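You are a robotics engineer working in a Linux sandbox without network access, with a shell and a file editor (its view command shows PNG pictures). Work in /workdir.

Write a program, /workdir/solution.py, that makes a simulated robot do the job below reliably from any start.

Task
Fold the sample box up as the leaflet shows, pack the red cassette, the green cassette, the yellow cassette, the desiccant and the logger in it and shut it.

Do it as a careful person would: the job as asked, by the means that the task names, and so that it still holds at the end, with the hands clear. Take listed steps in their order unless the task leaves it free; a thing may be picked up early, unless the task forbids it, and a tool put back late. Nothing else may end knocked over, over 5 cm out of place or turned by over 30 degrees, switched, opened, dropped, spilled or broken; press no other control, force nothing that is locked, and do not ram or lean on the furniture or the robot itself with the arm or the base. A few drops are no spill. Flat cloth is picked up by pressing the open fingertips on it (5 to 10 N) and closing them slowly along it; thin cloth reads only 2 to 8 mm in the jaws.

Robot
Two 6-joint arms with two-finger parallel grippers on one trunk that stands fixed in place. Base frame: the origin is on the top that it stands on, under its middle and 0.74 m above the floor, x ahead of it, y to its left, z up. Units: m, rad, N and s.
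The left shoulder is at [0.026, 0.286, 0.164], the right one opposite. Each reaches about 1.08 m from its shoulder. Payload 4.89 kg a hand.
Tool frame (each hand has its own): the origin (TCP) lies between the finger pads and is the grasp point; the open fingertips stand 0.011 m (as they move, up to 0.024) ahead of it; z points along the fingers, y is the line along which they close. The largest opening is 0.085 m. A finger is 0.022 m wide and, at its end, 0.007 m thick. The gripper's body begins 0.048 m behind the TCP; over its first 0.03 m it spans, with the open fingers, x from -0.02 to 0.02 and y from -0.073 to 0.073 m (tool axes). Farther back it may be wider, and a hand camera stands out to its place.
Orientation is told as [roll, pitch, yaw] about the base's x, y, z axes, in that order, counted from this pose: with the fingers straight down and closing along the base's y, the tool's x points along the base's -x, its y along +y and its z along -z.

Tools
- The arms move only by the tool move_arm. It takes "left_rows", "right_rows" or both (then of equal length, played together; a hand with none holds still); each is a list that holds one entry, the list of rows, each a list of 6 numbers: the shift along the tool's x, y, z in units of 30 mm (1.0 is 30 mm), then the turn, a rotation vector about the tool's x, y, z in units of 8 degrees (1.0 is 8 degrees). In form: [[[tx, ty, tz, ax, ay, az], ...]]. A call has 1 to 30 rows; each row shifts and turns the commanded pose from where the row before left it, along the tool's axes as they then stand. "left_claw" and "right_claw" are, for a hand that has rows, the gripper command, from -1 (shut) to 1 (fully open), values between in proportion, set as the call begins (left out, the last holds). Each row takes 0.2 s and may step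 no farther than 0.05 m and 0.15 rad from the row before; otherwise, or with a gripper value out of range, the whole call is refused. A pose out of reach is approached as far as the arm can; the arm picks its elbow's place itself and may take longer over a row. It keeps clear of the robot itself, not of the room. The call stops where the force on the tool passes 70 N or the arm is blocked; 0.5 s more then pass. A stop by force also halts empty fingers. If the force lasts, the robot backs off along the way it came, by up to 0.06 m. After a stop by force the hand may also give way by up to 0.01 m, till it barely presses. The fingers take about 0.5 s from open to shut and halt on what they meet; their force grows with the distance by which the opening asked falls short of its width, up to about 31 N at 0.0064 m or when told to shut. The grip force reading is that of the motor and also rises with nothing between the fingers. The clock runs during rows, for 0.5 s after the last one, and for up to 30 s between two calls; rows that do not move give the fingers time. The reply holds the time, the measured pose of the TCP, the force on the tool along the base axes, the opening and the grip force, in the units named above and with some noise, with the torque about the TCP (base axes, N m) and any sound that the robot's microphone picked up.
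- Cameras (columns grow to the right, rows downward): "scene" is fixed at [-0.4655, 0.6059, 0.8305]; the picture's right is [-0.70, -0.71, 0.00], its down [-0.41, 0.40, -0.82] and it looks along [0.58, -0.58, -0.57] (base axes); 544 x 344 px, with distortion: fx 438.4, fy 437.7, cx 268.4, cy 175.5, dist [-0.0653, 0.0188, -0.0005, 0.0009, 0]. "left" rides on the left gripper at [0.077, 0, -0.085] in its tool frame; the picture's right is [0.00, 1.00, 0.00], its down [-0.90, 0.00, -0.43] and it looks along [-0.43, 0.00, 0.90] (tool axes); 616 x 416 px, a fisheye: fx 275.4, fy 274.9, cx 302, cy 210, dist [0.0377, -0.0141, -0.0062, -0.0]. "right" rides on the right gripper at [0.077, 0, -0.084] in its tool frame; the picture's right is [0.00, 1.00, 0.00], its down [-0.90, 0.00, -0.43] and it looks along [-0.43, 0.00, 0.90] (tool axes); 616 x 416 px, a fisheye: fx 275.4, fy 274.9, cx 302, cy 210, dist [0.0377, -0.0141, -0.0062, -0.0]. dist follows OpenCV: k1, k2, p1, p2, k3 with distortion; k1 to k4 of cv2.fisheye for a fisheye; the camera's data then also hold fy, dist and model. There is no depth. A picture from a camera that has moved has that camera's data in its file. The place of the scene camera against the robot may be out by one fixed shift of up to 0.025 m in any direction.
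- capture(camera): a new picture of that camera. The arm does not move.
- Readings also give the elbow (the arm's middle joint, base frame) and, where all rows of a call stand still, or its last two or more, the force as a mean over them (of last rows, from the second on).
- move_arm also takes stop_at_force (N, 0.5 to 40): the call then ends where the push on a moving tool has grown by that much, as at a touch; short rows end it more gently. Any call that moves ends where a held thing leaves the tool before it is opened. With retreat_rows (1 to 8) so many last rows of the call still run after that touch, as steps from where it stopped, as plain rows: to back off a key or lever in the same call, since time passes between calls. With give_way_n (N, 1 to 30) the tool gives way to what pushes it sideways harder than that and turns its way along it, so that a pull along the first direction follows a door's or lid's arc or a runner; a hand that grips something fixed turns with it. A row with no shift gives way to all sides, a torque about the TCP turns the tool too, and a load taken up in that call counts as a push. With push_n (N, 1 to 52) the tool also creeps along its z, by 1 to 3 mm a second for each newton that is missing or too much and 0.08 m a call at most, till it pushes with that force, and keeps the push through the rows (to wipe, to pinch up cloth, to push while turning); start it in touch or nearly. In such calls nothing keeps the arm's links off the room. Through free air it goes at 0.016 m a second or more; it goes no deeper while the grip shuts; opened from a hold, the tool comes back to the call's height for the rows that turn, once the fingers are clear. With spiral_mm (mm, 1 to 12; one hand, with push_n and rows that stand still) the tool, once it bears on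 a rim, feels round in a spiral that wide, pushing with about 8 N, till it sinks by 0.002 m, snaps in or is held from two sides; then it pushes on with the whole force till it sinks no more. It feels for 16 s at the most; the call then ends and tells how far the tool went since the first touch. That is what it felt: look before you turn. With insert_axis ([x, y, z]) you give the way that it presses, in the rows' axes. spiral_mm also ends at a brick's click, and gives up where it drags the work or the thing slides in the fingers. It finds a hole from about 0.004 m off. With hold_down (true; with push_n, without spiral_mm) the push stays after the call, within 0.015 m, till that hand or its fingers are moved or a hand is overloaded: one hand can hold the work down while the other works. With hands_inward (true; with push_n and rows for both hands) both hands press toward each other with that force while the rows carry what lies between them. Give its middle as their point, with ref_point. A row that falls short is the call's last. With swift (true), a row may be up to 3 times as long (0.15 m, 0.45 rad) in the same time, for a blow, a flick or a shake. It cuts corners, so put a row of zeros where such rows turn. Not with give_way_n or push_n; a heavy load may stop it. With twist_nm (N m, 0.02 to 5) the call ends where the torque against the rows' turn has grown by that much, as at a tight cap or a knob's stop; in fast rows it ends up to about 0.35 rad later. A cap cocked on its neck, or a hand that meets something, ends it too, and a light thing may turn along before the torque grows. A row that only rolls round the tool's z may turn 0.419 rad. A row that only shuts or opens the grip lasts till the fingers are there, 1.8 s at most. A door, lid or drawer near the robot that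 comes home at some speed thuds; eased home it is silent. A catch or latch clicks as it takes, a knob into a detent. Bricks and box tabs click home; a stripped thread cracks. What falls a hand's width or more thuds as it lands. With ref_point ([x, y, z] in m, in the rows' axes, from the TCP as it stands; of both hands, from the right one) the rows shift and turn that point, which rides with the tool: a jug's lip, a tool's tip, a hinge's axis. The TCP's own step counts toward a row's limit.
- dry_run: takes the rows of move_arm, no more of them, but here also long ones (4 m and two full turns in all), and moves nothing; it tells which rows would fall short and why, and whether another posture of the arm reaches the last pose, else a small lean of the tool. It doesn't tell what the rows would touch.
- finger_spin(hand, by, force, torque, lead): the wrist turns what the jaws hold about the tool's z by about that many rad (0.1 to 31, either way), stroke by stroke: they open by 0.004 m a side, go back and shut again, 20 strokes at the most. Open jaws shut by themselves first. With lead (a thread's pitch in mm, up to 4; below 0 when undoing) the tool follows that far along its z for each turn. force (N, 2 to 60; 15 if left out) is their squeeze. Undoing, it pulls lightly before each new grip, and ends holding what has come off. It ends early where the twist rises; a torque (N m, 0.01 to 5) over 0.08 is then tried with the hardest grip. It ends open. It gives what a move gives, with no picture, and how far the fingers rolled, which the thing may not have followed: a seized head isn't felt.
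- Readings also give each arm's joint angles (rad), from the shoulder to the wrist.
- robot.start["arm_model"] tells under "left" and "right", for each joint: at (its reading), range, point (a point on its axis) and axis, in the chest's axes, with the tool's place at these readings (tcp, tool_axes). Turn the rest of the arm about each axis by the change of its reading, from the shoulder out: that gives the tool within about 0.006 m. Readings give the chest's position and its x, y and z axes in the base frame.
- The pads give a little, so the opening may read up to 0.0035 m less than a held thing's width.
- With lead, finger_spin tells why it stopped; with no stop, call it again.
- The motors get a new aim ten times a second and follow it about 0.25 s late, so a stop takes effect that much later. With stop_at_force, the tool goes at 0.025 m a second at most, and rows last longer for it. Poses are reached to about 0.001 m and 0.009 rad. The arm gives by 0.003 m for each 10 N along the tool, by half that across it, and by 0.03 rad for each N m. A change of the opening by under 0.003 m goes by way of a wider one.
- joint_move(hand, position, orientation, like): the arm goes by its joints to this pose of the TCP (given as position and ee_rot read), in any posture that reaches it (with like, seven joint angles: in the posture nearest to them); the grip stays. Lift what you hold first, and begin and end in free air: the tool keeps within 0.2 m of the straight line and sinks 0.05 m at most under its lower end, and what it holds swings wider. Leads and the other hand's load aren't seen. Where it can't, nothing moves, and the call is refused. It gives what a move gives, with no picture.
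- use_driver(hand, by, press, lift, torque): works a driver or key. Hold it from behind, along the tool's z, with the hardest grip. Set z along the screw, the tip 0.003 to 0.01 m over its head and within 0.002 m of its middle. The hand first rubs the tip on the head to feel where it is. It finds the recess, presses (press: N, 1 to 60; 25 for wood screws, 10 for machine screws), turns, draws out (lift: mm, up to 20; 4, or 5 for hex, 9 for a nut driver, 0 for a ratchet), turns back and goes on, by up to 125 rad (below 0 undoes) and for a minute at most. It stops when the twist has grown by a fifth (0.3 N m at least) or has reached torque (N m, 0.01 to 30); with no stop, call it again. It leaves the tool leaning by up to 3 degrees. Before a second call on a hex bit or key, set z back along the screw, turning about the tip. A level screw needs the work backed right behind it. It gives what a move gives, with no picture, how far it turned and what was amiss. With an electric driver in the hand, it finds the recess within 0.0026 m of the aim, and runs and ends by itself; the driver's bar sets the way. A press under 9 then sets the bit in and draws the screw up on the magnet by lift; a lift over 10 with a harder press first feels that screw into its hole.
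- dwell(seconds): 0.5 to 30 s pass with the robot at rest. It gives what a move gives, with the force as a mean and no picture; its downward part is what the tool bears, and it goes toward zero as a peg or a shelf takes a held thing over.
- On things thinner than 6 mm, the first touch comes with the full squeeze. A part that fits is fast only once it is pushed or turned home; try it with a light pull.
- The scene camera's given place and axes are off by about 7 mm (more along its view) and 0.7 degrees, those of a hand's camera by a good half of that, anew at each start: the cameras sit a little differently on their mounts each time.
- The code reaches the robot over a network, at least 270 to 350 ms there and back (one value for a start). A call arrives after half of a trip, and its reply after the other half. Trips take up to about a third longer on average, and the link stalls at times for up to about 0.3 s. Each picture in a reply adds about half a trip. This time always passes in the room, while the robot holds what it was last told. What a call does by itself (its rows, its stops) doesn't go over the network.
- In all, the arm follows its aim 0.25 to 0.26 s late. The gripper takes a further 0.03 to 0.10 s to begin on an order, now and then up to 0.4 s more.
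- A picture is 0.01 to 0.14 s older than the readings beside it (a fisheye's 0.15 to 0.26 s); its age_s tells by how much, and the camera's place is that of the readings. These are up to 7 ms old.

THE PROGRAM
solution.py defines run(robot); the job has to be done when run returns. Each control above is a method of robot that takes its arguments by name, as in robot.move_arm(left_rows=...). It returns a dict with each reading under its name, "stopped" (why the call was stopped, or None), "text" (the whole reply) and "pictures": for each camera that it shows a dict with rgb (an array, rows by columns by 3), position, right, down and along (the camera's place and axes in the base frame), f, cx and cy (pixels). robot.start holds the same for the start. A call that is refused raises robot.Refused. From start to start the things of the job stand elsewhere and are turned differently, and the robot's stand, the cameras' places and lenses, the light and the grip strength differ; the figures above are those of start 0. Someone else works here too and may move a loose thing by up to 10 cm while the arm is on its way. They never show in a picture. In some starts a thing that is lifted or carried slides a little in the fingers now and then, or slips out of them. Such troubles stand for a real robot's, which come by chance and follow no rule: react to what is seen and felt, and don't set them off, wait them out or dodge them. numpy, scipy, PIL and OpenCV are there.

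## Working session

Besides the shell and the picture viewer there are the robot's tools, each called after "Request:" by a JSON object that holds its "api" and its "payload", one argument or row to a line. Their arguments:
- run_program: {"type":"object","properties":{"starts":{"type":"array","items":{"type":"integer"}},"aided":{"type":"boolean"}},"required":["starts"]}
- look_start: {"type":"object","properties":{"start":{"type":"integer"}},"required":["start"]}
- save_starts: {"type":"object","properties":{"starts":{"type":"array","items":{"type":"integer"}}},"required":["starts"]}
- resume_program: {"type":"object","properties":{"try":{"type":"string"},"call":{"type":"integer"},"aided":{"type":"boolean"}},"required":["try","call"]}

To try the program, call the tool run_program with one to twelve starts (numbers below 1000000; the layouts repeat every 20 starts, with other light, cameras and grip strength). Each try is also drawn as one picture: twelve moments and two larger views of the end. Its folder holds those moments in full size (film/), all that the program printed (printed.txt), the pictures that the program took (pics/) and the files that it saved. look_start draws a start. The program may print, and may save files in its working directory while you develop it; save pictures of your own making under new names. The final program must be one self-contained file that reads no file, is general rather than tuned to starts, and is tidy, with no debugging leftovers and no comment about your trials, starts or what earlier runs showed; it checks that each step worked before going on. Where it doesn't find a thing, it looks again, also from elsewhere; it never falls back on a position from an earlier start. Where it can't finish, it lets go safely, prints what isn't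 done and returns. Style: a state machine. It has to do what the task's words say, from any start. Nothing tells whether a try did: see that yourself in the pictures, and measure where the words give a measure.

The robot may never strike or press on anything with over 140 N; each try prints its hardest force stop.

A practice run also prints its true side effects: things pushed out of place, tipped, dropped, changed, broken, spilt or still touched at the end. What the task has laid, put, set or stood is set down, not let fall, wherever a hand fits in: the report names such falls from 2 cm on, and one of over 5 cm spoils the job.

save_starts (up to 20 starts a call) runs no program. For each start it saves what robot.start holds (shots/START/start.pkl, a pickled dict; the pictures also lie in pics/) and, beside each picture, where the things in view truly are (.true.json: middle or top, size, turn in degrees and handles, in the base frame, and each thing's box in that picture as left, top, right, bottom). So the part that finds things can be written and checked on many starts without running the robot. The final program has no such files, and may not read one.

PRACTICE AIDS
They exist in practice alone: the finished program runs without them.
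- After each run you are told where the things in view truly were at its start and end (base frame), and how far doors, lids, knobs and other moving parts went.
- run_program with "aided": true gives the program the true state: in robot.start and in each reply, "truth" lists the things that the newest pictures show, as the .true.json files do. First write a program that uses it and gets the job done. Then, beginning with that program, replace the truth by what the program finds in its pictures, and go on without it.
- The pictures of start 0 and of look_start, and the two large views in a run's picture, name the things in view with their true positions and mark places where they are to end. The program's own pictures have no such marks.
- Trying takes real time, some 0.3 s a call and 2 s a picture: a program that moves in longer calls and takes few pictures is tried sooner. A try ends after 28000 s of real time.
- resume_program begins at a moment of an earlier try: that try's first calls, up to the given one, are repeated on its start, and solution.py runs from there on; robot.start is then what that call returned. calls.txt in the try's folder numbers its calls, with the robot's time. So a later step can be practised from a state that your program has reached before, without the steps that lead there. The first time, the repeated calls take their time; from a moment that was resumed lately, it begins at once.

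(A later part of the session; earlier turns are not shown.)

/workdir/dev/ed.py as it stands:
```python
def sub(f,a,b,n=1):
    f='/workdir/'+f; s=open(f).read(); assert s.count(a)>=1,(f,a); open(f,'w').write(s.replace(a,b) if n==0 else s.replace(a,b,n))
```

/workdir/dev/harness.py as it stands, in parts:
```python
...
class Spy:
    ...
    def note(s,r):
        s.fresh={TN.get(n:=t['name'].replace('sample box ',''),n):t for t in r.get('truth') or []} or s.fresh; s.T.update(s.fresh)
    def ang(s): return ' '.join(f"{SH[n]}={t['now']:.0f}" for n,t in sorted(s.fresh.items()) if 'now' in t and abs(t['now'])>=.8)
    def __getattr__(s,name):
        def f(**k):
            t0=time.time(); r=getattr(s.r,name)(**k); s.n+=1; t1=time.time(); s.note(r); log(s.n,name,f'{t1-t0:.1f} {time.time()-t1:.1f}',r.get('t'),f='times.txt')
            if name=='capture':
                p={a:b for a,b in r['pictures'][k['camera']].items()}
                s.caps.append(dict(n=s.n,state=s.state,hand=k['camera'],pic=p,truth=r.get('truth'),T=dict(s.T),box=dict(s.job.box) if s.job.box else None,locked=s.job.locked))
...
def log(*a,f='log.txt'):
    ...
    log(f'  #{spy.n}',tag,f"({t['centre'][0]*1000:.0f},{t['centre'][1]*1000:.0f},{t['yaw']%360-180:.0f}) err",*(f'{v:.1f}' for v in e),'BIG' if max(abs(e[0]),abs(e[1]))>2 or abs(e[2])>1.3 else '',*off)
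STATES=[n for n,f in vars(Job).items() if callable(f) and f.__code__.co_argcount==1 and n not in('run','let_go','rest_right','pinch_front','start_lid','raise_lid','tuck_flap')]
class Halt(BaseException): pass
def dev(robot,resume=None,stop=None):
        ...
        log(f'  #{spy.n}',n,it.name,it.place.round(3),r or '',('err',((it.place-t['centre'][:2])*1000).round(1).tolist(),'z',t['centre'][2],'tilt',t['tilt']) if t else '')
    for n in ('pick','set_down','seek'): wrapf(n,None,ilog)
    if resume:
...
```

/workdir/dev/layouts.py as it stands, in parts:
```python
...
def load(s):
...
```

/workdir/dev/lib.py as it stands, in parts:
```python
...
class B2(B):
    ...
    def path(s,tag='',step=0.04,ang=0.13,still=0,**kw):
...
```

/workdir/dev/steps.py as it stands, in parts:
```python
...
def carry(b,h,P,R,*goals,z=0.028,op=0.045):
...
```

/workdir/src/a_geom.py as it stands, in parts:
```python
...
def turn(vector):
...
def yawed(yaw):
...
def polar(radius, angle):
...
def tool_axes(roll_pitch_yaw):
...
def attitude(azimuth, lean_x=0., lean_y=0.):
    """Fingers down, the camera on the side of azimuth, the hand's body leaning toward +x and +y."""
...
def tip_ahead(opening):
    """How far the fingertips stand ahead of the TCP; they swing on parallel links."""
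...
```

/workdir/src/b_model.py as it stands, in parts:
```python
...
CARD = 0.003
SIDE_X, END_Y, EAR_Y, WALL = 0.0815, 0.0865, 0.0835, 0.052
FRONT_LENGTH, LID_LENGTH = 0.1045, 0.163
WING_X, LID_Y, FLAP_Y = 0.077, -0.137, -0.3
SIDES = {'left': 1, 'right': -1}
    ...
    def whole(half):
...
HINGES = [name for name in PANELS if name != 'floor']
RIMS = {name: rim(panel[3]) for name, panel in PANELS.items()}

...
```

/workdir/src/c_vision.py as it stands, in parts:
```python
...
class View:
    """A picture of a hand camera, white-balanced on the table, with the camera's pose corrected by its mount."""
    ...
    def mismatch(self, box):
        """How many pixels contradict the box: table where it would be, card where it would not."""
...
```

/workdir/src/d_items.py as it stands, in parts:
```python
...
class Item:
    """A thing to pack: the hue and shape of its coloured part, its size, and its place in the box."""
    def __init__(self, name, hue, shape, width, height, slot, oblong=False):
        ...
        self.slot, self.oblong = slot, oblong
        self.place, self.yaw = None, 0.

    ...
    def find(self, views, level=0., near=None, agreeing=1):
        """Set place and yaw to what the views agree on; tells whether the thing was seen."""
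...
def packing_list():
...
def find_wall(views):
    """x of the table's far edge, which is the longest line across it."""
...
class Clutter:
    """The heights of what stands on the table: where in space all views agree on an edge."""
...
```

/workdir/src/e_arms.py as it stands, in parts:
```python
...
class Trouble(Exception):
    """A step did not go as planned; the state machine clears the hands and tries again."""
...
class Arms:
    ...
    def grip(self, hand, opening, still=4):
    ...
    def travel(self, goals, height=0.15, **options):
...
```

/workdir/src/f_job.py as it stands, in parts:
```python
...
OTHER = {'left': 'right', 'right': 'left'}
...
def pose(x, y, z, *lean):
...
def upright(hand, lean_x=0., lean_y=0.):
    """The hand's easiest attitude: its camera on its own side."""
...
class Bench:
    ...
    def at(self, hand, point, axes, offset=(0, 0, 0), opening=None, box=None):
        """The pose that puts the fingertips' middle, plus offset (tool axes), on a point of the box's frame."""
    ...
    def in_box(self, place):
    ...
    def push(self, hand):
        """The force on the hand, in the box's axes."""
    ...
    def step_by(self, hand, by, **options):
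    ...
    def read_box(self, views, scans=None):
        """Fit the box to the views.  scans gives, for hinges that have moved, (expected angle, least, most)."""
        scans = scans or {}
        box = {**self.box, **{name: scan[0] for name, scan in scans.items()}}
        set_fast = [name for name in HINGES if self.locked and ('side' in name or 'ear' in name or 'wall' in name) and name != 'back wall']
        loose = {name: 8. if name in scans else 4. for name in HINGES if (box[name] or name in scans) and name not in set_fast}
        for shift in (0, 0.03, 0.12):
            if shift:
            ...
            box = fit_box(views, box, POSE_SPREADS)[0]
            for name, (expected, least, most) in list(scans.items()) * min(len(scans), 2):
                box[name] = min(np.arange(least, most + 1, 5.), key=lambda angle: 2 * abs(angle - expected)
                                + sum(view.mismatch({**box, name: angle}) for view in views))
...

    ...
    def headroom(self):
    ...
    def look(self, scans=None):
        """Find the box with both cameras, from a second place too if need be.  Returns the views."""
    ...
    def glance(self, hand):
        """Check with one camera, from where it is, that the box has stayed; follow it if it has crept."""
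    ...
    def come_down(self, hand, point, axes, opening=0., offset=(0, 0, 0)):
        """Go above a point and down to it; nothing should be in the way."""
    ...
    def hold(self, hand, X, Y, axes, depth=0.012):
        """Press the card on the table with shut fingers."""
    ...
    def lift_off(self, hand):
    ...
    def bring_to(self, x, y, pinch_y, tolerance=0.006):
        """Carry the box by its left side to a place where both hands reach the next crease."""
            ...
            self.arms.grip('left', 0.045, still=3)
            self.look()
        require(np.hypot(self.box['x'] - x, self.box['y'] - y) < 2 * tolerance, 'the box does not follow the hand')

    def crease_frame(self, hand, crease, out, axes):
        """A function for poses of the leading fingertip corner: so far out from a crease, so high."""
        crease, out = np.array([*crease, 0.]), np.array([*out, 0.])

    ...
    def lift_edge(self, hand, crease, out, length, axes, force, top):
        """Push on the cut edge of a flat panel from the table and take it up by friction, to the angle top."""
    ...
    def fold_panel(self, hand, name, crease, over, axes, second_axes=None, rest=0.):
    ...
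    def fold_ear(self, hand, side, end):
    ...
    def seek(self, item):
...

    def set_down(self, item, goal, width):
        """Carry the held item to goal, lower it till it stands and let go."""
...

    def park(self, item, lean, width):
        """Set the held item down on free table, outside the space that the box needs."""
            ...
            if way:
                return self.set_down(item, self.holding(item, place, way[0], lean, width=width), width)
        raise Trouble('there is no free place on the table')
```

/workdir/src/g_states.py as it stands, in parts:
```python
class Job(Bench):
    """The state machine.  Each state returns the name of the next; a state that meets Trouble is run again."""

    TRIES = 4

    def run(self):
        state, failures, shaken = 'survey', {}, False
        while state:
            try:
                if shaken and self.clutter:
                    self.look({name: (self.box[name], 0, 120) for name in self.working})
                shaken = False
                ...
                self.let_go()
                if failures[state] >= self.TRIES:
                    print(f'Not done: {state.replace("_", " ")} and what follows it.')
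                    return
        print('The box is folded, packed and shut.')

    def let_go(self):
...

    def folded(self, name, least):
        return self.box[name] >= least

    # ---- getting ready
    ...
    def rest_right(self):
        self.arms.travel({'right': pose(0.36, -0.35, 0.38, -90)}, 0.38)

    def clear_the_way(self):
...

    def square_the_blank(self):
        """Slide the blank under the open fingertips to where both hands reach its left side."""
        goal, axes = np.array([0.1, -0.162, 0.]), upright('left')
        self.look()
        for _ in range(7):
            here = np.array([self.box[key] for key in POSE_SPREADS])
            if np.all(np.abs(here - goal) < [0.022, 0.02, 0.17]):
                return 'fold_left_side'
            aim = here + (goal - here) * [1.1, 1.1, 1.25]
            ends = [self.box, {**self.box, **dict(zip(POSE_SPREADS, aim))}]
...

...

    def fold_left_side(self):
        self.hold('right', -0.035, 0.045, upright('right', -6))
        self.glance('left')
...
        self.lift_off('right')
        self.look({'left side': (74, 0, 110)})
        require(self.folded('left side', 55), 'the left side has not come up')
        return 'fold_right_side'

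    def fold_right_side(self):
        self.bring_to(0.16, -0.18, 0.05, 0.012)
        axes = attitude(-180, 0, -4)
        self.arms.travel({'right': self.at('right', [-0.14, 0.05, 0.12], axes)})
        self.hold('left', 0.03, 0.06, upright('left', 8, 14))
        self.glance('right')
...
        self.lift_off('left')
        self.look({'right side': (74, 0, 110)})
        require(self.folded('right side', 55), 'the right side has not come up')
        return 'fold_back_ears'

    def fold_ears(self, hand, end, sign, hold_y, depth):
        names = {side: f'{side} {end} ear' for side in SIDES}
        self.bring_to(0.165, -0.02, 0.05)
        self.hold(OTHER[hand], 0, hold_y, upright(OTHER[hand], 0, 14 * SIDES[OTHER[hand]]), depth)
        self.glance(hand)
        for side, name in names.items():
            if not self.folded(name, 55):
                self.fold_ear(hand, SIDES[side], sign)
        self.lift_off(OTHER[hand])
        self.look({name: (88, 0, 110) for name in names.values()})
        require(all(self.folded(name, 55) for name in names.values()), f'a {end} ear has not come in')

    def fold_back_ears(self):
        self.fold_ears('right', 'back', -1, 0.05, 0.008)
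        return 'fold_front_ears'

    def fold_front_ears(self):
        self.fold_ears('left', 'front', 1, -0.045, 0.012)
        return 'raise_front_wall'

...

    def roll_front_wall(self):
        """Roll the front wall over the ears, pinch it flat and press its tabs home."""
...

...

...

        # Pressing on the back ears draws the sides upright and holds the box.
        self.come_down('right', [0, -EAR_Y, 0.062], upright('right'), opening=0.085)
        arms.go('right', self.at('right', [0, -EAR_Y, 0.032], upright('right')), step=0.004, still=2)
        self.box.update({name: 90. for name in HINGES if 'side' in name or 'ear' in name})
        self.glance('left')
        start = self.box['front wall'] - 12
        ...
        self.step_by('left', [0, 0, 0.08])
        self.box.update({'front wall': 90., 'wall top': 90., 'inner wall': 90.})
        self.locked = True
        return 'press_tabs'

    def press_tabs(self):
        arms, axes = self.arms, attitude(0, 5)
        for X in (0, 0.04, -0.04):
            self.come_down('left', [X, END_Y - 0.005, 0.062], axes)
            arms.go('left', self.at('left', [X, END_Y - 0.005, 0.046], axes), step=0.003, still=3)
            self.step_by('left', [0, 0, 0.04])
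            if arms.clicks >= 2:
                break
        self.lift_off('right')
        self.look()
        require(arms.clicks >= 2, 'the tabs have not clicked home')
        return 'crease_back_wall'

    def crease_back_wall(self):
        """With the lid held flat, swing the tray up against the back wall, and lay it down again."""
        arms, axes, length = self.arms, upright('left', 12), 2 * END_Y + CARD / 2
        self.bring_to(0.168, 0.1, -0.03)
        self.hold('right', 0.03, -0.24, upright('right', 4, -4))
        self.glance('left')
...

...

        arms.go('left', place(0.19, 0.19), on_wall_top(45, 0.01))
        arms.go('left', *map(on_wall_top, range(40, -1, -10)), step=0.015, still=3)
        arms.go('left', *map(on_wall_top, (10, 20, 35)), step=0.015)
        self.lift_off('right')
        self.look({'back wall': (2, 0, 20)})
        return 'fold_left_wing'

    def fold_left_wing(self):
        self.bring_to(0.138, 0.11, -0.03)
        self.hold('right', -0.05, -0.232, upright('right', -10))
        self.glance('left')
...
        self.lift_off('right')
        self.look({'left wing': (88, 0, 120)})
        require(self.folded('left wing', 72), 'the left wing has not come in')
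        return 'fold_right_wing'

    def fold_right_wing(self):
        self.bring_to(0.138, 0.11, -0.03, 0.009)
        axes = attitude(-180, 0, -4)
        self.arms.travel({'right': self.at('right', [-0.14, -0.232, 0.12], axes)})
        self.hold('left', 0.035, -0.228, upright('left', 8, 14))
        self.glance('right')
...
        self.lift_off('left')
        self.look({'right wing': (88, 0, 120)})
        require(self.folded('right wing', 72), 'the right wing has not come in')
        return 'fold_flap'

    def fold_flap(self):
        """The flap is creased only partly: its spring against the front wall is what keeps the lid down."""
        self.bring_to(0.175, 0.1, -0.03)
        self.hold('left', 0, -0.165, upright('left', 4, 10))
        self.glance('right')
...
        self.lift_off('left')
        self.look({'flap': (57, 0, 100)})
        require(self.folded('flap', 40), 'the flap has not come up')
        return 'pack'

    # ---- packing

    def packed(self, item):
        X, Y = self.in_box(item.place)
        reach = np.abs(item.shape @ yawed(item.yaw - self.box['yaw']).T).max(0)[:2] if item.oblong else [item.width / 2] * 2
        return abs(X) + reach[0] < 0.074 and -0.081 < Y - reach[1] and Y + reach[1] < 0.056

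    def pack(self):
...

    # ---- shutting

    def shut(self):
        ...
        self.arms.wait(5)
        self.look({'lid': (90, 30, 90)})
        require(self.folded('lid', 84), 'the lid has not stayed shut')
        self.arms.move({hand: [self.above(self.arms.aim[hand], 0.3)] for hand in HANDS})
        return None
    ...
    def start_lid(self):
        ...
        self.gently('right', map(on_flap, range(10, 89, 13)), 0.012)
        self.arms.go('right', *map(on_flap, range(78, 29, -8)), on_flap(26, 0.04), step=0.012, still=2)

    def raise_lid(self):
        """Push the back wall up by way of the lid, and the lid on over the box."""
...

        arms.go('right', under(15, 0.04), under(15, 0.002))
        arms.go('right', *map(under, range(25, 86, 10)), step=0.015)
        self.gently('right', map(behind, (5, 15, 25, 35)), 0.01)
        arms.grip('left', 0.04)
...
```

```bash
cd /workdir; python - <<'E'
import sys; sys.path.insert(0,'dev')
from ed import sub
f='src/g_states.py'
s=open(f).read()
a=s.index("    def fold_left_side(self):"); b=s.index("    def roll_front_wall(self):")
s=s[:a]+'''    def fold_left_side(self):
        if self.still_to_fold('left side'):
            if not self.squared():
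                return 'square_the_blank'
            self.hold('right', -0.035, 0.045, upright('right', -6))
            self.glance('left')
            self.fold_panel('left', 'left side', (SIDE_X, 0.055), 134, attitude(180, 0, 10), upright('left', 0, 10), rest=5)
            self.lift_off('right')
            self.check_folds()
        return 'fold_right_side'

    def fold_right_side(self):
        if self.still_to_fold('right side'):
            self.bring_to(0.16, -0.18, 0.05, 0.012)
            axes = attitude(-180, 0, -4)
            self.arms.travel({'right': self.at('right', [-0.14, 0.05, 0.12], axes)})
            self.hold('left', 0.03, 0.06, upright('left', 8, 14))
            self.glance('right')
            self.fold_panel('right', 'right side', (-SIDE_X, 0.055), 134, axes, rest=5)
            self.lift_off('left')
            self.check_folds()
        return 'fold_back_ears'

    def fold_ears(self, hand, end, sign, hold_y, depth):
        ears = self.still_to_fold(f'left {end} ear', f'right {end} ear')
        if ears:
            self.bring_to(0.165, -0.02, 0.05)
            self.hold(OTHER[hand], 0, hold_y, upright(OTHER[hand], 0, 14 * SIDES[OTHER[hand]]), depth)
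            self.glance(hand)
            for name in ears:
                self.fold_ear(hand, SIDES[name.split()[0]], sign)
            self.lift_off(OTHER[hand])
            self.check_folds()

    def fold_back_ears(self):
        self.fold_ears('right', 'back', -1, 0.05, 0.008)
        return 'fold_front_ears'

    def fold_front_ears(self):
        self.fold_ears('left', 'front', 1, -0.045, 0.012)
        return 'raise_front_wall'

    def raise_front_wall(self):
        """The long panel's edge bends the wall top first; a finger under that then takes the whole wall up."""
        arms, axes = self.arms, attitude(0, 5)
        if self.still_to_fold(*FRONT):
            self.bring_to(0.165, -0.02, -0.03, 0.009)
            self.hold('right', 0, -0.045, upright('right', 0, -14))
            self.glance('left')
            place = self.crease_frame('left', (0, END_Y), (0, 1), upright('left', 5))
            if self.box['front wall'] + self.box['wall top'] < 15:
                self.lift_edge('left', (0, END_Y), (0, 1), FRONT_LENGTH, upright('left', 5), 9, 30)
                arms.go('left', place(0.078, 0.055), place(0.069, 0.055), step=0.008, still=2)
                arms.go('left', place(0.1, 0.045), place(0.115, 0.035), step=0.015)
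            else:
                arms.travel({'left': place(0.115, 0.05)}, openings={'left': 0})
            arc = [(0.095, 15), (0.089, 30), (0.086, 45), (0.085, 60), (0.085, 75), (0.085, 90), (0.085, 105), (0.085, 112)]
            arms.go('left', place(0.115, 0.02, axes), place(0.115, 0.006, axes), step=0.015)
            arms.go('left', place(0.105, 0.006, axes), *[place(*polar(*point) + [0, CARD / 2], axes) for point in arc], step=0.01, still=2)
            arms.go('left', place(0, 0.09, axes), place(0.05, 0.085, axes), place(0.08, 0.07, axes), place(0.1, 0.07, axes), step=0.02)
            self.lift_off('right')
            self.check_folds()
        return 'roll_front_wall'

    def rolled(self):
        return self.box['front wall'] > 75 and self.box['wall top'] + self.box['inner wall'] > 140

'''+s[b:]
a=s.index("    def press_tabs(self):"); b=s.index("    def crease_back_wall(self):")
s=s[:a]+'''    def press_tabs(self):
        arms, axes = self.arms, attitude(0, 5)
        if not self.rolled():
            return 'roll_front_wall'
        for X in (0, 0.04, -0.04):
            self.come_down('left', [X, END_Y - 0.005, 0.062], axes)
            arms.go('left', self.at('left', [X, END_Y - 0.005, 0.046], axes), step=0.003, still=3)
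            self.step_by('left', [0, 0, 0.04])
            if arms.clicks >= 2:
                break
        self.lift_off('right')
        require(arms.clicks >= 2, 'the tabs have not clicked home')
        self.box.update({name: 90. for name in TRAY})
        self.locked, self.working = True, []
        self.look()
        return 'crease_back_wall'

'''+s[b:]
a=s.index("    def fold_left_wing(self):"); b=s.index("    # ---- shutting")
s=s[:a]+'''    def fold_left_wing(self):
        if self.still_to_fold('left wing'):
            self.bring_to(0.138, 0.11, -0.03)
            self.hold('right', -0.05, -0.232, upright('right', -10))
            self.glance('left')
            self.fold_panel('left', 'left wing', (WING_X, -0.228), 160, attitude(180, 0, 10), upright('left', 0, 10), rest=5)
            self.lift_off('right')
            self.check_folds()
        return 'fold_right_wing'

    def fold_right_wing(self):
        if self.still_to_fold('right wing'):
            self.bring_to(0.138, 0.11, -0.03, 0.009)
            axes = attitude(-180, 0, -4)
            self.arms.travel({'right': self.at('right', [-0.14, -0.232, 0.12], axes)})
            self.hold('left', 0.035, -0.228, upright('left', 8, 14))
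            self.glance('right')
            self.fold_panel('right', 'right wing', (-WING_X, -0.232), 160, axes, rest=5)
            self.lift_off('left')
            self.check_folds()
        return 'fold_flap'

    def fold_flap(self):
        """The flap is creased only partly: its spring against the front wall is what keeps the lid down."""
        if self.still_to_fold('flap'):
            self.bring_to(0.175, 0.1, -0.03)
            self.hold('left', 0, -0.165, upright('left', 4, 10))
            self.glance('right')
            self.fold_panel('right', 'flap', (0.03, FLAP_Y), 118, upright('right', 15))
            self.lift_off('left')
            self.check_folds()
        return 'pack'

    # ---- packing

    def slot_pose(self, item, lean):
        slot = self.at('left', [*item.slot, 0], attitude(0))[0][:2]
        return self.holding(item, slot, np.degrees(self.box['yaw']), lean, CARD)

    def lies_well(self, item):
        """Whether the item is in the box, clear of where the wings and the flap go."""
        X, Y = self.in_box(item.place)
        reach = np.abs(item.shape @ yawed(item.yaw - self.box['yaw']).T).max(0)[:2] if item.oblong else [item.width / 2] * 2
        return abs(X) + reach[0] < 0.074 and -0.082 < Y - reach[1] and Y + reach[1] < 0.056

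    def pack(self):
        """Pack the next item.  One that can only be had askew is first set down where it can be taken squarely."""
        self.working = []
        item = next((item for item in self.items if not item.packed), None)
        if item is None:
            return 'check_packing'
        self.bring_to(0.175, 0.1, -0.03, 0.025)
        self.rest_right()
        for _ in range(3):
            lean, width = self.pick(item)
            if abs(lean) <= 12 and width == item.width:
                self.carry(item, self.slot_pose(item, lean))
                if self.read_box([self.arms.view('left')]) and self.set_down(item, self.slot_pose(item, lean), width):
                    item.packed = True
                    return 'pack'
            self.park(item, lean, width)
        raise Trouble(f'the {item.name} does not go into the box')

    def check_packing(self):
        views = []
        for goal in (self.at('left', [-0.03, -0.01, 0.16], attitude(0)), self.at('left', [0, -0.04, 0.16], upright('left'))):
            self.arms.travel({'left': goal}, openings={'left': 0.085}, still=2)
            views.append(self.arms.view('left'))
        require(self.read_box(views), 'the box is not to be seen')
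        for item in self.items:
            if not item.find(views, CARD, near=self.slot_pose(item, 0)[0][:2]):
                self.seek(item)
            item.packed = self.lies_well(item)
        return 'shut' if all(item.packed for item in self.items) else 'pack'

'''+s[b:]
open(f,'w').write(s)
sub(f,'''    def folded(self, name, least):
        return self.box[name] >= least
''','''    def still_to_fold(self, *names):
        """Note the hinges that a step works on; returns those of them that are not folded far enough yet."""
        self.working = list(names)
        return [name for name in names if self.box[name] < springback(name)[1]]

    def check_folds(self):
        self.look({name: springback(name)[0] for name in self.working})
        lacking = self.still_to_fold(*self.working)
        require(not lacking, f'not folded far enough: {", ".join(lacking)}')
''')
sub(f,'''class Job(Bench):''','''FRONT = ['front wall', 'wall top', 'inner wall']
BLANK_STATION = np.array([0.1, -0.162, 0.])


def springback(name):
    """The angle that a panel comes to rest at after it was folded, and the least that will do."""
    rests = {'side': (74, 55), 'ear': (88, 55), 'front wall': (42, 22), 'wall top': (25, -10), 'inner wall': (2, -10),
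             'wing': (88, 72), 'flap': (57, 40)}
    return next(angles for kind, angles in rests.items() if name.endswith(kind))


class Job(Bench):''')
sub(f,"self.look({name: (self.box[name], 0, 120) for name in self.working})","self.look({name: self.box[name] for name in self.working})")
sub(f,'''    def square_the_blank(self):
        """Slide the blank under the open fingertips to where both hands reach its left side."""
        goal, axes = np.array([0.1, -0.162, 0.]), upright('left')
''','''    def squared(self):
        return np.all(np.abs([self.box[key] for key in POSE_SPREADS] - BLANK_STATION) < [0.022, 0.02, 0.17])

    def square_the_blank(self):
        """Slide the blank under the open fingertips to where both hands reach its left side."""
        goal, axes = BLANK_STATION, upright('left')
''')
sub(f,'''            here = np.array([self.box[key] for key in POSE_SPREADS])
            if np.all(np.abs(here - goal) < [0.022, 0.02, 0.17]):
                return 'fold_left_side'
''','''            if self.squared():
                return 'fold_left_side'
            here = np.array([self.box[key] for key in POSE_SPREADS])
''')
sub(f,'''        # Pressing on the back ears draws the sides upright and holds the box.
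''','''        if self.rolled():
            return 'press_tabs'
        self.bring_to(0.165, -0.02, -0.03, 0.015)
        arms.clicks = 0
        # Pressing on the back ears draws the sides upright and holds the box.
''')
sub(f,'''        self.box.update({name: 90. for name in HINGES if 'side' in name or 'ear' in name})
''','''        require(self.push('right')[2] > 2.5, 'the fingers miss the back ears')
        self.box.update({name: 90. for name in TRAY if name not in FRONT})
        self.working = FRONT + ['left side', 'right side']
''')
sub(f,'''        self.box.update({'front wall': 90., 'wall top': 90., 'inner wall': 90.})
        self.locked = True
''','''        self.box.update({'front wall': 90., 'wall top': 77., 'inner wall': 102.})
''')
sub(f,'''        arms.go('left', place(0.19, 0.19), on_wall_top(45, 0.01))
''','''        arms.go('left', place(0.19, 0.19), on_wall_top(45, 0.01), still=1)
        view = arms.view('left')
        standing = min(range(0, 50, 5), key=lambda tilt: view.mismatch({**self.box, 'tilt': tilt, 'back wall': tilt}))
''')
sub(f,'''        self.look({'back wall': (2, 0, 20)})
''','''        self.look({'back wall': 1})
        require(standing >= 10, 'the crease of the back wall has not given')
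''')
sub(f,'''        self.look()
        self.bring_to(0.175, 0.105, -0.03, 0.012)
        self.pinch_front()
        self.start_lid()
        self.raise_lid()
''','''        self.working = ['back wall', 'lid', 'flap']
        if self.box['lid'] > 84 and self.box['back wall'] > 80:
            return 'stand_clear'
        self.look()
        self.bring_to(0.175, 0.105, -0.03, 0.012)
        self.pinch_front()
        if self.box['back wall'] < 20:
            self.start_lid()
        self.raise_lid()
''')
sub(f,'''        self.look({'lid': (90, 30, 90)})
        require(self.folded('lid', 84), 'the lid has not stayed shut')
        self.arms.move''','''        self.look({'lid': 90, 'back wall': 89})
        require(self.box['lid'] > 84 and self.box['back wall'] > 80, 'the lid has not stayed shut')
        return 'stand_clear'

    def stand_clear(self):
        self.arms.move''')
sub(f,'''on_flap(26, 0.04), step=0.012, still=2)
''','''on_flap(26, 0.04), step=0.012, still=2)
        self.box['back wall'] = 29.
''')
sub(f,'''        arms.go('right', under(15, 0.04), under(15, 0.002))
        arms.go('right', *map(under, range(25, 86, 10)), step=0.015)
''','''        out, up = polar(WALL, self.box['back wall']) + polar(LID_LENGTH, self.box['back wall'] + self.box['lid'])
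        first = np.clip(np.degrees(np.arctan2(up, out)) - 14, 15, 70)
        if arms.opening['right']:
            arms.travel({'right': under(first, 0.04)}, self.headroom(), openings={'right': 0})
        arms.go('right', under(first, 0.04), under(first, 0.002))
        arms.go('right', *map(under, np.linspace(first, 85, 8)[1:]), step=0.015)
''')
# bound the number of state changes
sub(f,'''        while state:
            try:
''','''        for _ in range(self.MOST_STATES):
            try:
''')
sub(f,'''                if failures[state] >= self.TRIES:
                    print(f'Not done: {state.replace("_", " ")} and what follows it.')
                    return
        print('The box is folded, packed and shut.')
''','''            if state is None:
                print('The box is folded, packed and shut.')
                return
            if failures.get(state, 0) >= self.TRIES:
                break
        print(f'Not done: {state.replace("_", " ")} and what follows it.')
''')
sub(f,"    TRIES = 4\n","    TRIES, MOST_STATES = 5, 70\n")

f='src/f_job.py'
sub(f,'''scans gives, for hinges that have moved, (expected angle, least, most)."""
        scans = scans or {}
        box = {**self.box, **{name: scan[0] for name, scan in scans.items()}}
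        set_fast = [name for name in HINGES if self.locked and ('side' in name or 'ear' in name or 'wall' in name) and name != 'back wall']
        loose = {name: 8. if name in scans else 4. for name in HINGES if (box[name] or name in scans) and name not in set_fast}
''','''scans gives the expected angles of hinges that have moved."""
        scans = scans or {}
        box = {**self.box, **scans}
        loose = {name: 8. if name in scans else 4. for name in HINGES if (box[name] or name in scans) and not (self.locked and name in TRAY)}
''')
sub(f,'''            for name, (expected, least, most) in list(scans.items()) * min(len(scans), 2):
                box[name] = min(np.arange(least, most + 1, 5.), key''','''            for name, expected in list(scans.items()) * min(len(scans), 2):
                box[name] = min(np.arange(0, 121, 5.), key''')
sub('src/b_model.py',"RIMS = {","TRAY = [name for name in HINGES if name not in ('back wall', 'lid', 'flap', 'left wing', 'right wing')]\nRIMS = {")
s=open(f).read()
a=s.index("    def set_down(self"); b=s.index("    def park(self")
s=s[:a]+'''    def carry(self, item, goal):
        """Take the held item to above goal."""
        try:
            self.go_over(goal, carrying=True)
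            require(self.arms.width('left') > 0.02, 'the fingers are empty')
        finally:
            item.place = self.arms.tip('left')[:2]

    def set_down(self, item, goal, width):
        """Lower the held item till it stands, and let go.  If something is in its way, keep it and return False."""
        arms = self.arms
        arms.go('left', self.above(goal), self.above(goal, goal[0][2] + 0.065), carrying=True)
        item.place = goal[0][:2] + goal[1][:2, 2] * (tip_ahead(width) - 0.006)
        item.yaw = np.arctan2(goal[1][1, 1], goal[1][0, 1]) + np.pi / 2 * (width == item.width)
        arms.go('left', self.above(goal, goal[0][2] - 0.0015), touch=3, carrying=True)
        stands = arms.pose('left')[0][2] < goal[0][2] + 0.014
        if stands:
            arms.grip('left', width + 0.009)
        arms.go('left', self.above(goal), carrying=not stands)
        return stands

'''+s[b:]
open(f,'w').write(s)
sub(f,'''                return self.set_down(item, self.holding(item, place, way[0], lean, width=width), width)
''','''                goal = self.holding(item, place, way[0], lean, width=width)
                self.carry(item, goal)
                if self.set_down(item, goal, width):
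                    return
''')
sub('src/d_items.py',"self.place, self.yaw = None, 0.","self.place, self.yaw, self.packed = None, 0., False")
sub('src/g_states.py','''        self.arms.travel({'right': pose(0.36, -0.35, 0.38, -90)}, 0.38)
''','''        goal = pose(0.36, -0.35, 0.38, -90)
        if np.linalg.norm(self.arms.aim['right'][0] - goal[0]) > 0.02:
            self.arms.travel({'right': goal}, 0.38)
''')
sub('dev/harness.py',"'rest_right',","'rest_right','rolled','squared','check_folds',")
sub('dev/harness.py',"for n in ('pick','set_down','seek')","for n in ('pick','carry','set_down','seek')")
sub('dev/harness.py',"""or s.fresh; s.T.update(s.fresh)""","""or s.fresh
        for n,t in s.fresh.items():
            o=s.T.get(n)
            if o and 'now' not in t and 'centre' in t and not n.endswith('inside') and s.n:
                d=np.linalg.norm(np.subtract(t['centre'],o['centre']))
                if d>(0.012 if n!='sample box' else 0.03) or abs(t.get('tilt',0)-o.get('tilt',0))>20: log(f'  #{s.n} MOVED',n,o['centre'],t['centre'],'tilt',t.get('tilt'),'yaw',o.get('yaw'),t.get('yaw'),f='moved.txt')
        s.T.update(s.fresh)""")
E
cat > dev/mock.py <<'E'
"""runs the state machine against a fake robot to catch python errors"""
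import glob,pickle,sys,numpy as np
src=''.join(open(f).read() for f in sorted(glob.glob('/workdir/src/*.py')))
open('/tmp/whole.py','w').write(src); exec(compile(src,'/tmp/whole.py','exec'))
import os
st=pickle.load(open(sorted(glob.glob('/workdir/shots/*/start.pkl'))[0],'rb'))
caps,mounts=pickle.load(open('/workdir/runs/065_start31/caps.pkl','rb'))
class R:
    class Refused(Exception): pass
    def __init__(s): s.start=st; s.r=dict(st); s.n=0; s.t=0; s.rows=0
    def move_arm(s,**k):
        s.n+=1; r=dict(s.r,text='heard: click, click',stopped=None); m=0
        for h in HANDS:
            if h+'_rows' in k:
                p,A=np.array(r[h+'_position']),tool_axes(r[h+'_ee_rot']); m=len(k[h+'_rows'][0])
                for row in k[h+'_rows'][0]:
                    assert np.linalg.norm(row[:3])*.03<=.05 and np.linalg.norm(row[3:])*np.radians(8)<=.15,row
                    p=p+A@np.array(row[:3])*.03; A=A@turn(np.array(row[3:])*np.radians(8))
                r[h+'_position']=p; r[h+'_ee_rot']=Rotation.from_matrix(A@np.diag([-1.,1,-1])).as_euler('xyz')
                if h+'_claw' in k: r[h+'_opening']=max((k[h+'_claw']+1)*.0425,s.held)
        s.t+=m*.2+1.2
        s.r=r; return r
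    held=0.005
    def dwell(s,**k): s.n+=1; s.t+=k['seconds']; return s.r
    def dry_run(s,**k): return {'text':''}
    def capture(s,camera): s.n+=1; return {'pictures':{camera:[c for c in caps if c['hand']==camera][-1]['pic']}}
def require(c,m): pass
rb=R(); job=Job(rb)
n,k,d,ar=pickle.load(open('/workdir/runs/065_start31/st_30.pkl','rb'))
for i,v in zip(job.items,d.pop('items')): vars(i).update(v)
c=d.pop('clutter'); job.clutter=Clutter.__new__(Clutter); vars(job.clutter).update(c); vars(job).update(d)
job.items[0].place=np.array([0.27,0.1])
job.survey=lambda:'clear_the_way'
def rbx(views,scans=None): job.box={**job.box,**(scans or {})}; return True
job.read_box=rbx; job.glance=lambda h:None
def sb(v,b,*a): return b
search_box=sb
fit_box=lambda v,b,*a,**k:(b,1,{})
Item.find=lambda s,*a,**k:True
op=job.pick
def pick(it):
    rb.held=it.width; r=op(it); return r
job.pick=pick
osd=job.set_down
def sd(*a): r=osd(*a); rb.held=0.005; return r
job.set_down=sd
for n in [n for n,f in vars(Job).items() if callable(f) and f.__code__.co_argcount==1 and n not in('run','rolled','squared','rest_right','survey')]:
    def w(n=n,f=getattr(job,n)):
        print(n,rb.n,round(rb.t),end='; '); return f()
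    setattr(job,n,w)
job.run(); print(rb.n,rb.t)
E
time python dev/mock.py
```

```text
clear_the_way 0 0; square_the_blank 14 30; fold_left_side 31 64; left side 31 64; fold_right_side 31 64; right side 31 64; fold_back_ears 31 64; left back ear 31 64; Traceback (most recent call last):
  File "/workdir/dev/mock.py", line 51, in <module>
    job.run(); print(rb.n,rb.t)
    ~~~~~~~^^
  File "/tmp/whole.py", line 1024, in run
    state = getattr(self, state)()
  File "/workdir/dev/mock.py", line 49, in w
    print(n,rb.n,round(rb.t),end='; '); return f()
                                               ~^^
  File "/tmp/whole.py", line 1164, in fold_back_ears
    self.fold_ears('right', 'back', -1, 0.05, 0.008)
    ~~~~~~~~~~~~~~^^^^^^^^^^^^^^^^^^^^^^^^^^^^^^^^^^
  File "/tmp/whole.py", line 1153, in fold_ears
    ears = self.still_to_fold(f'left {end} ear', f'right {end} ear')
  File "/workdir/dev/mock.py", line 49, in w
    print(n,rb.n,round(rb.t),end='; '); return f()
                                               ~^^
TypeError: 'str' object is not callable

real	0m0.732s
user	0m0.660s
sys	0m0.183s
```

```bash
cd /workdir; sed -i "s/'run','rolled'/'run','still_to_fold','rolled'/" dev/mock.py; sed -i "s/'rest_right','rolled'/'rest_right','still_to_fold','rolled'/" dev/harness.py; python dev/mock.py; cat > dev/o7.py <<'E'
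import glob,pickle,resource,time
exec(''.join(open(f).read() for f in sorted(glob.glob('/workdir/src/*.py'))))
caps,mounts=pickle.load(open('/workdir/runs/065_start31/caps.pkl','rb'))
caps=[c for c in caps if c['state']=='survey']
v=[View(c['hand'],c['pic'],mounts[c['hand']]) for c in caps]
left=[x for x in v if x.hand=='left']; its=packing_list(); t=time.time()
for i in its: print(i.find(v,agreeing=2),i.place)
c=Clutter(left,find_wall(left),its); print(time.time()-t,c.heights.max(),(c.heights>0.02).sum(),resource.getrusage(0).ru_maxrss/1e3)
n,k,d,ar=pickle.load(open('/workdir/runs/065_start31/st_30.pkl','rb')); print((d['clutter']['heights']>0.02).sum())
E
python dev/o7.py
```

```text
clear_the_way 0 0; square_the_blank 14 30; fold_left_side 31 64; check_folds 47 112; fold_right_side 52 121; check_folds 79 189; fold_back_ears 84 200; check_folds 106 256; fold_front_ears 111 265; check_folds 123 301; raise_front_wall 128 310; check_folds 145 355; roll_front_wall 150 364; press_tabs 168 408; crease_back_wall 178 427; fold_left_wing 211 507; check_folds 237 575; fold_right_wing 242 584; check_folds 259 633; fold_flap 264 644; check_folds 289 702; pack 294 711; pack 308 741; pack 323 775; pack 336 802; pack 349 829; pack 374 880; check_packing 374 880; shut 378 888; pinch_front 383 896; start_lid 386 903; raise_lid 396 933; tuck_flap 410 964; stand_clear 436 1023; The box is folded, packed and shut.
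437 1024.4000000000003
True [0.44016123 0.35963484]
True [0.41665264 0.02826438]
True [0.33540944 0.05339395]
True [0.33516872 0.22534481]
True [0.57609523 0.08411707]
1.0324525833129883 0.17500000000000002 1452 175.572
1452
```

```bash
cd /workdir; ls runs/066*/pics | head -8; df -h /workdir | tail -1; du -sh runs runs/065*; cat dev/vt.py
```

```text
197_right.json
197_right.png
202_left.json
202_left.png
217_left.json
217_left.png
218_right.json
218_right.png
/dev/vda        252G  2.0G   80G   3% /
540M	runs
import sys,pickle,glob,time
sys.path.insert(0,'/workdir/dev')
exec(''.join(open(f).read() for f in sorted(glob.glob('/workdir/src/[a-d]_*.py'))))
np.set_printoptions(precision=4,suppress=True,linewidth=170)
TN={'left lid wing':'left wing','right lid wing':'right wing','lid flap':'flap'}
def tbox(truth,base=None):
    T={t['name'].replace('sample box ',''):t for t in truth}
    b=dict(base or flat_box())
    if 'sample box' in T:
        t=T['sample box']; b.update(x=t['centre'][0],y=t['centre'][1],yaw=wrap(np.radians(t['yaw']+180)),tilt=t['tilt'])
    for n,t in T.items():
        if 'now' in t: b[TN.get(n,n)]=t['now']
    return b
def loadv(f,mounts=None):
    r=pickle.load(open(f,'rb')); h,p=next(iter(r['pictures'].items()))
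    return View(h,p,mounts[h] if mounts else np.zeros(6)),r.get('truth')
def draw(v,box,k=2,reach=4):
    im=cv2.resize(np.ascontiguousarray(v.picture['rgb'][...,::-1]),None,fx=k,fy=k,interpolation=cv2.INTER_CUBIC)
    P=v.project(rim_points(box)[0])
    for p in P[1]: cv2.circle(im,tuple(np.round(((p+.5)*k-.5)*16).astype(int)),8,(255,0,0),-1,shift=4)
    f,i,n,pl,tot=v.edges(box,reach)
    for p,nn,l in zip(P[f,i],n,pl):
        e=l-p@nn; q=p+nn*e
        cv2.circle(im,tuple(np.round(((q+.5)*k-.5)*16).astype(int)),20,(0,255,0) if abs(e)<1.5 else (0,0,255),-1,shift=4)
    return im
def tile(ims,n,f='/workdir/v/a.png'):
    ims=list(ims)
    while len(ims)%n: ims.append(ims[0]*0)
    cv2.imwrite(f,np.vstack([np.hstack(ims[i:i+n]) for i in range(0,len(ims),n)]))
POSE={'x':.02,'y':.02,'yaw':.2}
```

Request:
{"api": "run_program", "payload": {
  "starts": [40,42,43,44,47,48,49,51,52,53,56,59],
  "aided": true
}}

```text
start 40: the program ran to its end; ended at 1351 s after 601 calls; force stops 0; side effects: none; picture: runs/067_start40/film.png
truly, at the start (base frame, m): sample box middle [0.178, -0.197, 0.002], turned 173.0 degrees; red cassette middle [0.149, 0.048, 0.016], turned -90.0 degrees; sample box inside top [0.178, -0.199, 0.003], turned 173.0 degrees; green cassette middle [0.262, 0.117, 0.016], turned -131.0 degrees; yellow cassette middle [0.533, 0.096, 0.016], turned 31.0 degrees; desiccant middle [0.209, 0.038, 0.015], turned 30.0 degrees; logger middle [0.324, 0.231, 0.01], turned -144.0 degrees; leaflet middle [0.459, -0.342, 0.133], turned -88.0 degrees; spare beaker middle [0.468, -0.005, 0.048], turned -93.0 degrees; weighing dish middle [0.529, 0.275, 0.012], turned -95.0 degrees; salt pot middle [0.409, 0.115, 0.03], turned -79.0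 degrees; sample box left side middle [0.284, -0.209, 0.002], turned to 0.0 degrees (shut 90.0, open 0.0); sample box left front ear middle [0.297, -0.098, 0.002], turned to -0.0 degrees (shut 90.0, open 0.0); sample box left back ear middle [0.271, -0.32, 0.002], turned to 0.0 degrees (shut 90.0, open 0.0)
truly, at the end (base frame, m): sample box middle [0.176, 0.106, 0.002], turned -179.0 degrees; sample box wall top middle [0.175, 0.19, 0.052], turned to 86.5 degrees (shut 90.0, open 0.0); sample box lid middle [0.176, 0.099, 0.052], turned to 92.3 degrees (shut 90.0, open 0.0); sample box left lid wing middle [0.254, 0.103, 0.033], turned to 87.9 degrees (shut 90.0, open 0.0); sample box lid flap middle [0.176, 0.182, 0.032], turned to 87.3 degrees (shut 90.0, open 0.0); sample box left side middle [0.258, 0.107, 0.027], turned to 90.0 degrees (shut 90.0, open 0.0); sample box inner wall middle [0.176, 0.186, 0.027], turned to 92.6 degrees (shut 90.0, open 0.0); sample box front wall middle [0.175, 0.193, 0.027], turned to 89.4 degrees (shut 90.0, open 0.0); sample box back wall middle [0.177, 0.019, 0.027], turned to 87.4 degrees (shut 90.0, open 0.0); salt pot middle [0.409, 0.115, 0.03], turned -79.0 degrees; sample box right side middle [0.094, 0.106, 0.027], turned to 89.2 degrees (shut 90.0, open 0.0); spare beaker middle [0.468, -0.005, 0.048], turned -93.0 degrees; leaflet middle [0.459, -0.342, 0.133], turned -88.0 degrees; weighing dish middle [0.529, 0.275, 0.012], turned -95.0 degrees
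truly, parts that move: sample box left side turns from 90 (shut) to 0 (open) degrees: 0 at the start, 0 to 130.5 on the way, 90 at the end; sample box left front ear turns from 90 (shut) to 0 (open) degrees: -0 at the start, -0 to 164.1 on the way, 89.6 at the end; sample box left back ear turns from 90 (shut) to 0 (open) degrees: 0 at the start, 0 to 161.7 on the way, 89.4 at the end; sample box front wall turns from 90 (shut) to 0 (open) degrees: -0 at the start, -0 to 90.6 on the way, 89.4 at the end; sample box wall top turns from 90 (shut) to 0 (open) degrees: -0 at the start, -0 to 97.3 on the way, 86.5 at the end; sample box inner wall turns from 90 (shut) to 0 (open) degrees: 0 at the start, 0 to 109.1 on the way, 92.6 at the end; sample box right front ear turns from 90 (shut) to 0 (open) degrees: -0 at the start, -0 to 163.4 on the way, 89.6 at the end; sample box right side turns from 90 (shut) to 0 (open) degrees: 0 at the start, 0 to 127 on the way, 89.2 at the end
fold_right_wing: not folded far enough: right wing
pack: stopped in row 7 (left hand): the held thing left the tool; the commanded pose is now the measured one
The box is folded, packed and shut.

start 42: the program ran to its end; ended at 1323 s after 578 calls; force stops 1, the hardest at 96 N; side effects: sample box lid is still touched; picture: runs/067_start42/film.png
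truly, at the start (base frame, m): sample box middle [0.162, -0.084, 0.002], turned -180.0 degrees; red cassette middle [0.579, 0.252, 0.016], turned 159.0 degrees; sample box inside top [0.162, -0.086, 0.003], turned -180.0 degrees; green cassette middle [0.603, 0.17, 0.016], turned -23.0 degrees; yellow cassette middle [0.258, 0.168, 0.016], turned -113.0 degrees; desiccant middle [0.336, -0.142, 0.015], turned -75.0 degrees; logger middle [0.449, 0.303, 0.01], turned 104.0 degrees; leaflet middle [0.513, -0.252, 0.133], turned -87.0 degrees; spare beaker middle [0.518, 0.095, 0.048], turned -93.0 degrees; sample box left side middle [0.269, -0.083, 0.002], turned to 0.0 degrees (shut 90.0, open 0.0); sample box left back ear middle [0.27, -0.195, 0.002], turned to 0.0 degrees (shut 90.0, open 0.0); weighing dish middle [0.579, 0.375, 0.012], turned -95.0 degrees; sample box left front ear middle [0.268, 0.029, 0.002], turned to -0.0 degrees (shut 90.0, open 0.0); salt pot middle [0.459, 0.215, 0.03], turned -79.0 degrees; sample box left lid wing middle [0.26, -0.305, 0.002], turned to 0.0 degrees (shut 90.0, open 0.0); sample box back wall middle [0.163, -0.196, 0.002], turned to -0.0 degrees (shut 90.0, open 0.0)
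truly, at the end (base frame, m): sample box middle [0.18, 0.198, 0.002], turned 177.0 degrees; red cassette middle [0.133, 0.152, 0.019], turned 96.0 degrees; sample box inside top [0.18, 0.196, 0.003], turned 177.0 degrees; green cassette middle [0.175, 0.134, 0.019], turned 168.0 degrees; yellow cassette middle [0.225, 0.149, 0.019], turned 141.0 degrees; desiccant middle [0.141, 0.221, 0.018], turned 164.0 degrees; logger middle [0.209, 0.213, 0.013], turned -2.0 degrees; sample box lid flap middle [0.178, 0.138, 0.217], turned to 59.9 degrees (shut 90.0, open 0.0); sample box lid middle [0.176, 0.106, 0.129], turned to 28.4 degrees (shut 90.0, open 0.0); sample box right lid wing middle [0.096, 0.129, 0.13], turned to 78.3 degrees (shut 90.0, open 0.0); sample box left lid wing middle [0.255, 0.123, 0.13], turned to 87.6 degrees (shut 90.0, open 0.0); sample box wall top middle [0.184, 0.281, 0.052], turned to 87.5 degrees (shut 90.0, open 0.0); sample box back wall middle [0.176, 0.103, 0.025], turned to 70.2 degrees (shut 90.0, open 0.0); sample box right back ear middle [0.123, 0.116, 0.027], turned to 88.9 degrees (shut 90.0, open 0.0); sample box left back ear middle [0.23, 0.111, 0.027], turned to 88.3 degrees (shut 90.0, open 0.0); sample box left side middle [0.262, 0.194, 0.027], turned to 89.5 degrees (shut 90.0, open 0.0)
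truly, parts that move: sample box left side turns from 90 (shut) to 0 (open) degrees: 0 at the start, 0 to 130 on the way, 89.5 at the end; sample box left back ear turns from 90 (shut) to 0 (open) degrees: 0 at the start, 0 to 162.2 on the way, 88.3 at the end; sample box left front ear turns from 90 (shut) to 0 (open) degrees: -0 at the start, -0 to 162.9 on the way, 89.6 at the end; sample box left lid wing turns from 90 (shut) to 0 (open) degrees: 0 at the start, 0 to 149.7 on the way, 87.6 at the end; sample box back wall turns from 90 (shut) to 0 (open) degrees: -0 at the start, -0.5 to 90.5 on the way, 70.2 at the end; sample box inner wall turns from 90 (shut) to 0 (open) degrees: 0 at the start, -1.6 to 108.3 on the way, 91.7 at the end; sample box wall top turns from 90 (shut) to 0 (open) degrees: -0 at the start, -0 to 99.1 on the way, 87.5 at the end; sample box right side turns from 90 (shut) to 0 (open) degrees: 0 at the start, 0 to 125.3 on the way, 89.2 at the end
raise_front_wall: not folded far enough: front wall
raise_front_wall: not folded far enough: front wall
shut: the lid has not come over
shut: something is in the way of the fingers
shut: something is in the way of the fingers
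shut: stopped in row 6 (right hand): the force on the tool passed its limit at 96 N (the readings are from after the stop) (hand on the other arm); the commanded pose is now the measured one
shut: the lid has not come over
Not done: shut and what follows it.

start 43: the program ran to its end; ended at 1389 s after 582 calls; force stops 0; side effects: none; picture: runs/067_start43/film.png
truly, at the start (base frame, m): sample box middle [0.064, -0.205, 0.002], turned -155.0 degrees; red cassette middle [0.364, 0.279, 0.016], turned 63.0 degrees; sample box inside top [0.065, -0.206, 0.003], turned -155.0 degrees; green cassette middle [0.541, 0.096, 0.016], turned 143.0 degrees; yellow cassette middle [0.27, -0.067, 0.016], turned -111.0 degrees; desiccant middle [0.362, 0.21, 0.015], turned -169.0 degrees; logger middle [0.095, 0.057, 0.01], turned -163.0 degrees; weighing dish middle [0.529, 0.225, 0.012], turned -95.0 degrees; leaflet middle [0.449, -0.354, 0.133], turned -98.0 degrees; spare beaker middle [0.468, -0.055, 0.048], turned -93.0 degrees; salt pot middle [0.409, 0.065, 0.03], turned -79.0 degrees; sample box left lid wing middle [0.245, -0.365, 0.002], turned to 0.0 degrees (shut 90.0, open 0.0); sample box left back ear middle [0.208, -0.261, 0.002], turned to 0.0 degrees (shut 90.0, open 0.0)
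truly, at the end (base frame, m): sample box middle [0.175, 0.109, 0.002], turned -179.0 degrees; sample box inside top [0.175, 0.107, 0.003], turned -179.0 degrees; sample box wall top middle [0.173, 0.192, 0.052], turned to 86.4 degrees (shut 90.0, open 0.0); sample box left lid wing middle [0.253, 0.106, 0.032], turned to 87.8 degrees (shut 90.0, open 0.0); sample box lid middle [0.175, 0.101, 0.051], turned to 92.7 degrees (shut 90.0, open 0.0); sample box lid flap middle [0.174, 0.184, 0.03], turned to 87.0 degrees (shut 90.0, open 0.0); sample box left side middle [0.257, 0.11, 0.027], turned to 89.3 degrees (shut 90.0, open 0.0); sample box inner wall middle [0.174, 0.188, 0.027], turned to 92.7 degrees (shut 90.0, open 0.0); sample box front wall middle [0.173, 0.195, 0.027], turned to 89.4 degrees (shut 90.0, open 0.0); sample box back wall middle [0.177, 0.021, 0.027], turned to 87.5 degrees (shut 90.0, open 0.0); spare beaker middle [0.468, -0.055, 0.048], turned -93.0 degrees; sample box right lid wing middle [0.098, 0.103, 0.032], turned to 89.5 degrees (shut 90.0, open 0.0); salt pot middle [0.409, 0.065, 0.03], turned -79.0 degrees; sample box right side middle [0.093, 0.107, 0.027], turned to 89.3 degrees (shut 90.0, open 0.0); leaflet middle [0.449, -0.354, 0.133], turned -98.0 degrees; weighing dish middle [0.529, 0.225, 0.012], turned -95.0 degrees
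truly, parts that move: sample box left lid wing turns from 90 (shut) to 0 (open) degrees: 0 at the start, 0 to 144.4 on the way, 87.8 at the end; sample box left back ear turns from 90 (shut) to 0 (open) degrees: 0 at the start, 0 to 159.6 on the way, 89.5 at the end; sample box left side turns from 90 (shut) to 0 (open) degrees: -0 at the start, -0 to 127.4 on the way, 89.3 at the end; sample box left front ear turns from 90 (shut) to 0 (open) degrees: -0 at the start, -0 to 161.9 on the way, 89.6 at the end; sample box back wall turns from 90 (shut) to 0 (open) degrees: -0 at the start, -0.5 to 90.5 on the way, 87.5 at the end; sample box front wall turns from 90 (shut) to 0 (open) degrees: -0 at the start, -0 to 93.9 on the way, 89.4 at the end; sample box wall top turns from 90 (shut) to 0 (open) degrees: -0 at the start, -0.8 to 98.6 on the way, 86.4 at the end; sample box inner wall turns from 90 (shut) to 0 (open) degrees: 0 at the start, -0.8 to 108.9 on the way, 92.7 at the end
raise_front_wall: not folded far enough: front wall
raise_front_wall: not folded far enough: front wall
raise_front_wall: not folded far enough: front wall
The box is folded, packed and shut.

start 44: the program ran to its end; ended at 950 s after 420 calls; force stops 2, the hardest at 75 N; side effects: none; picture: runs/067_start44/film.png
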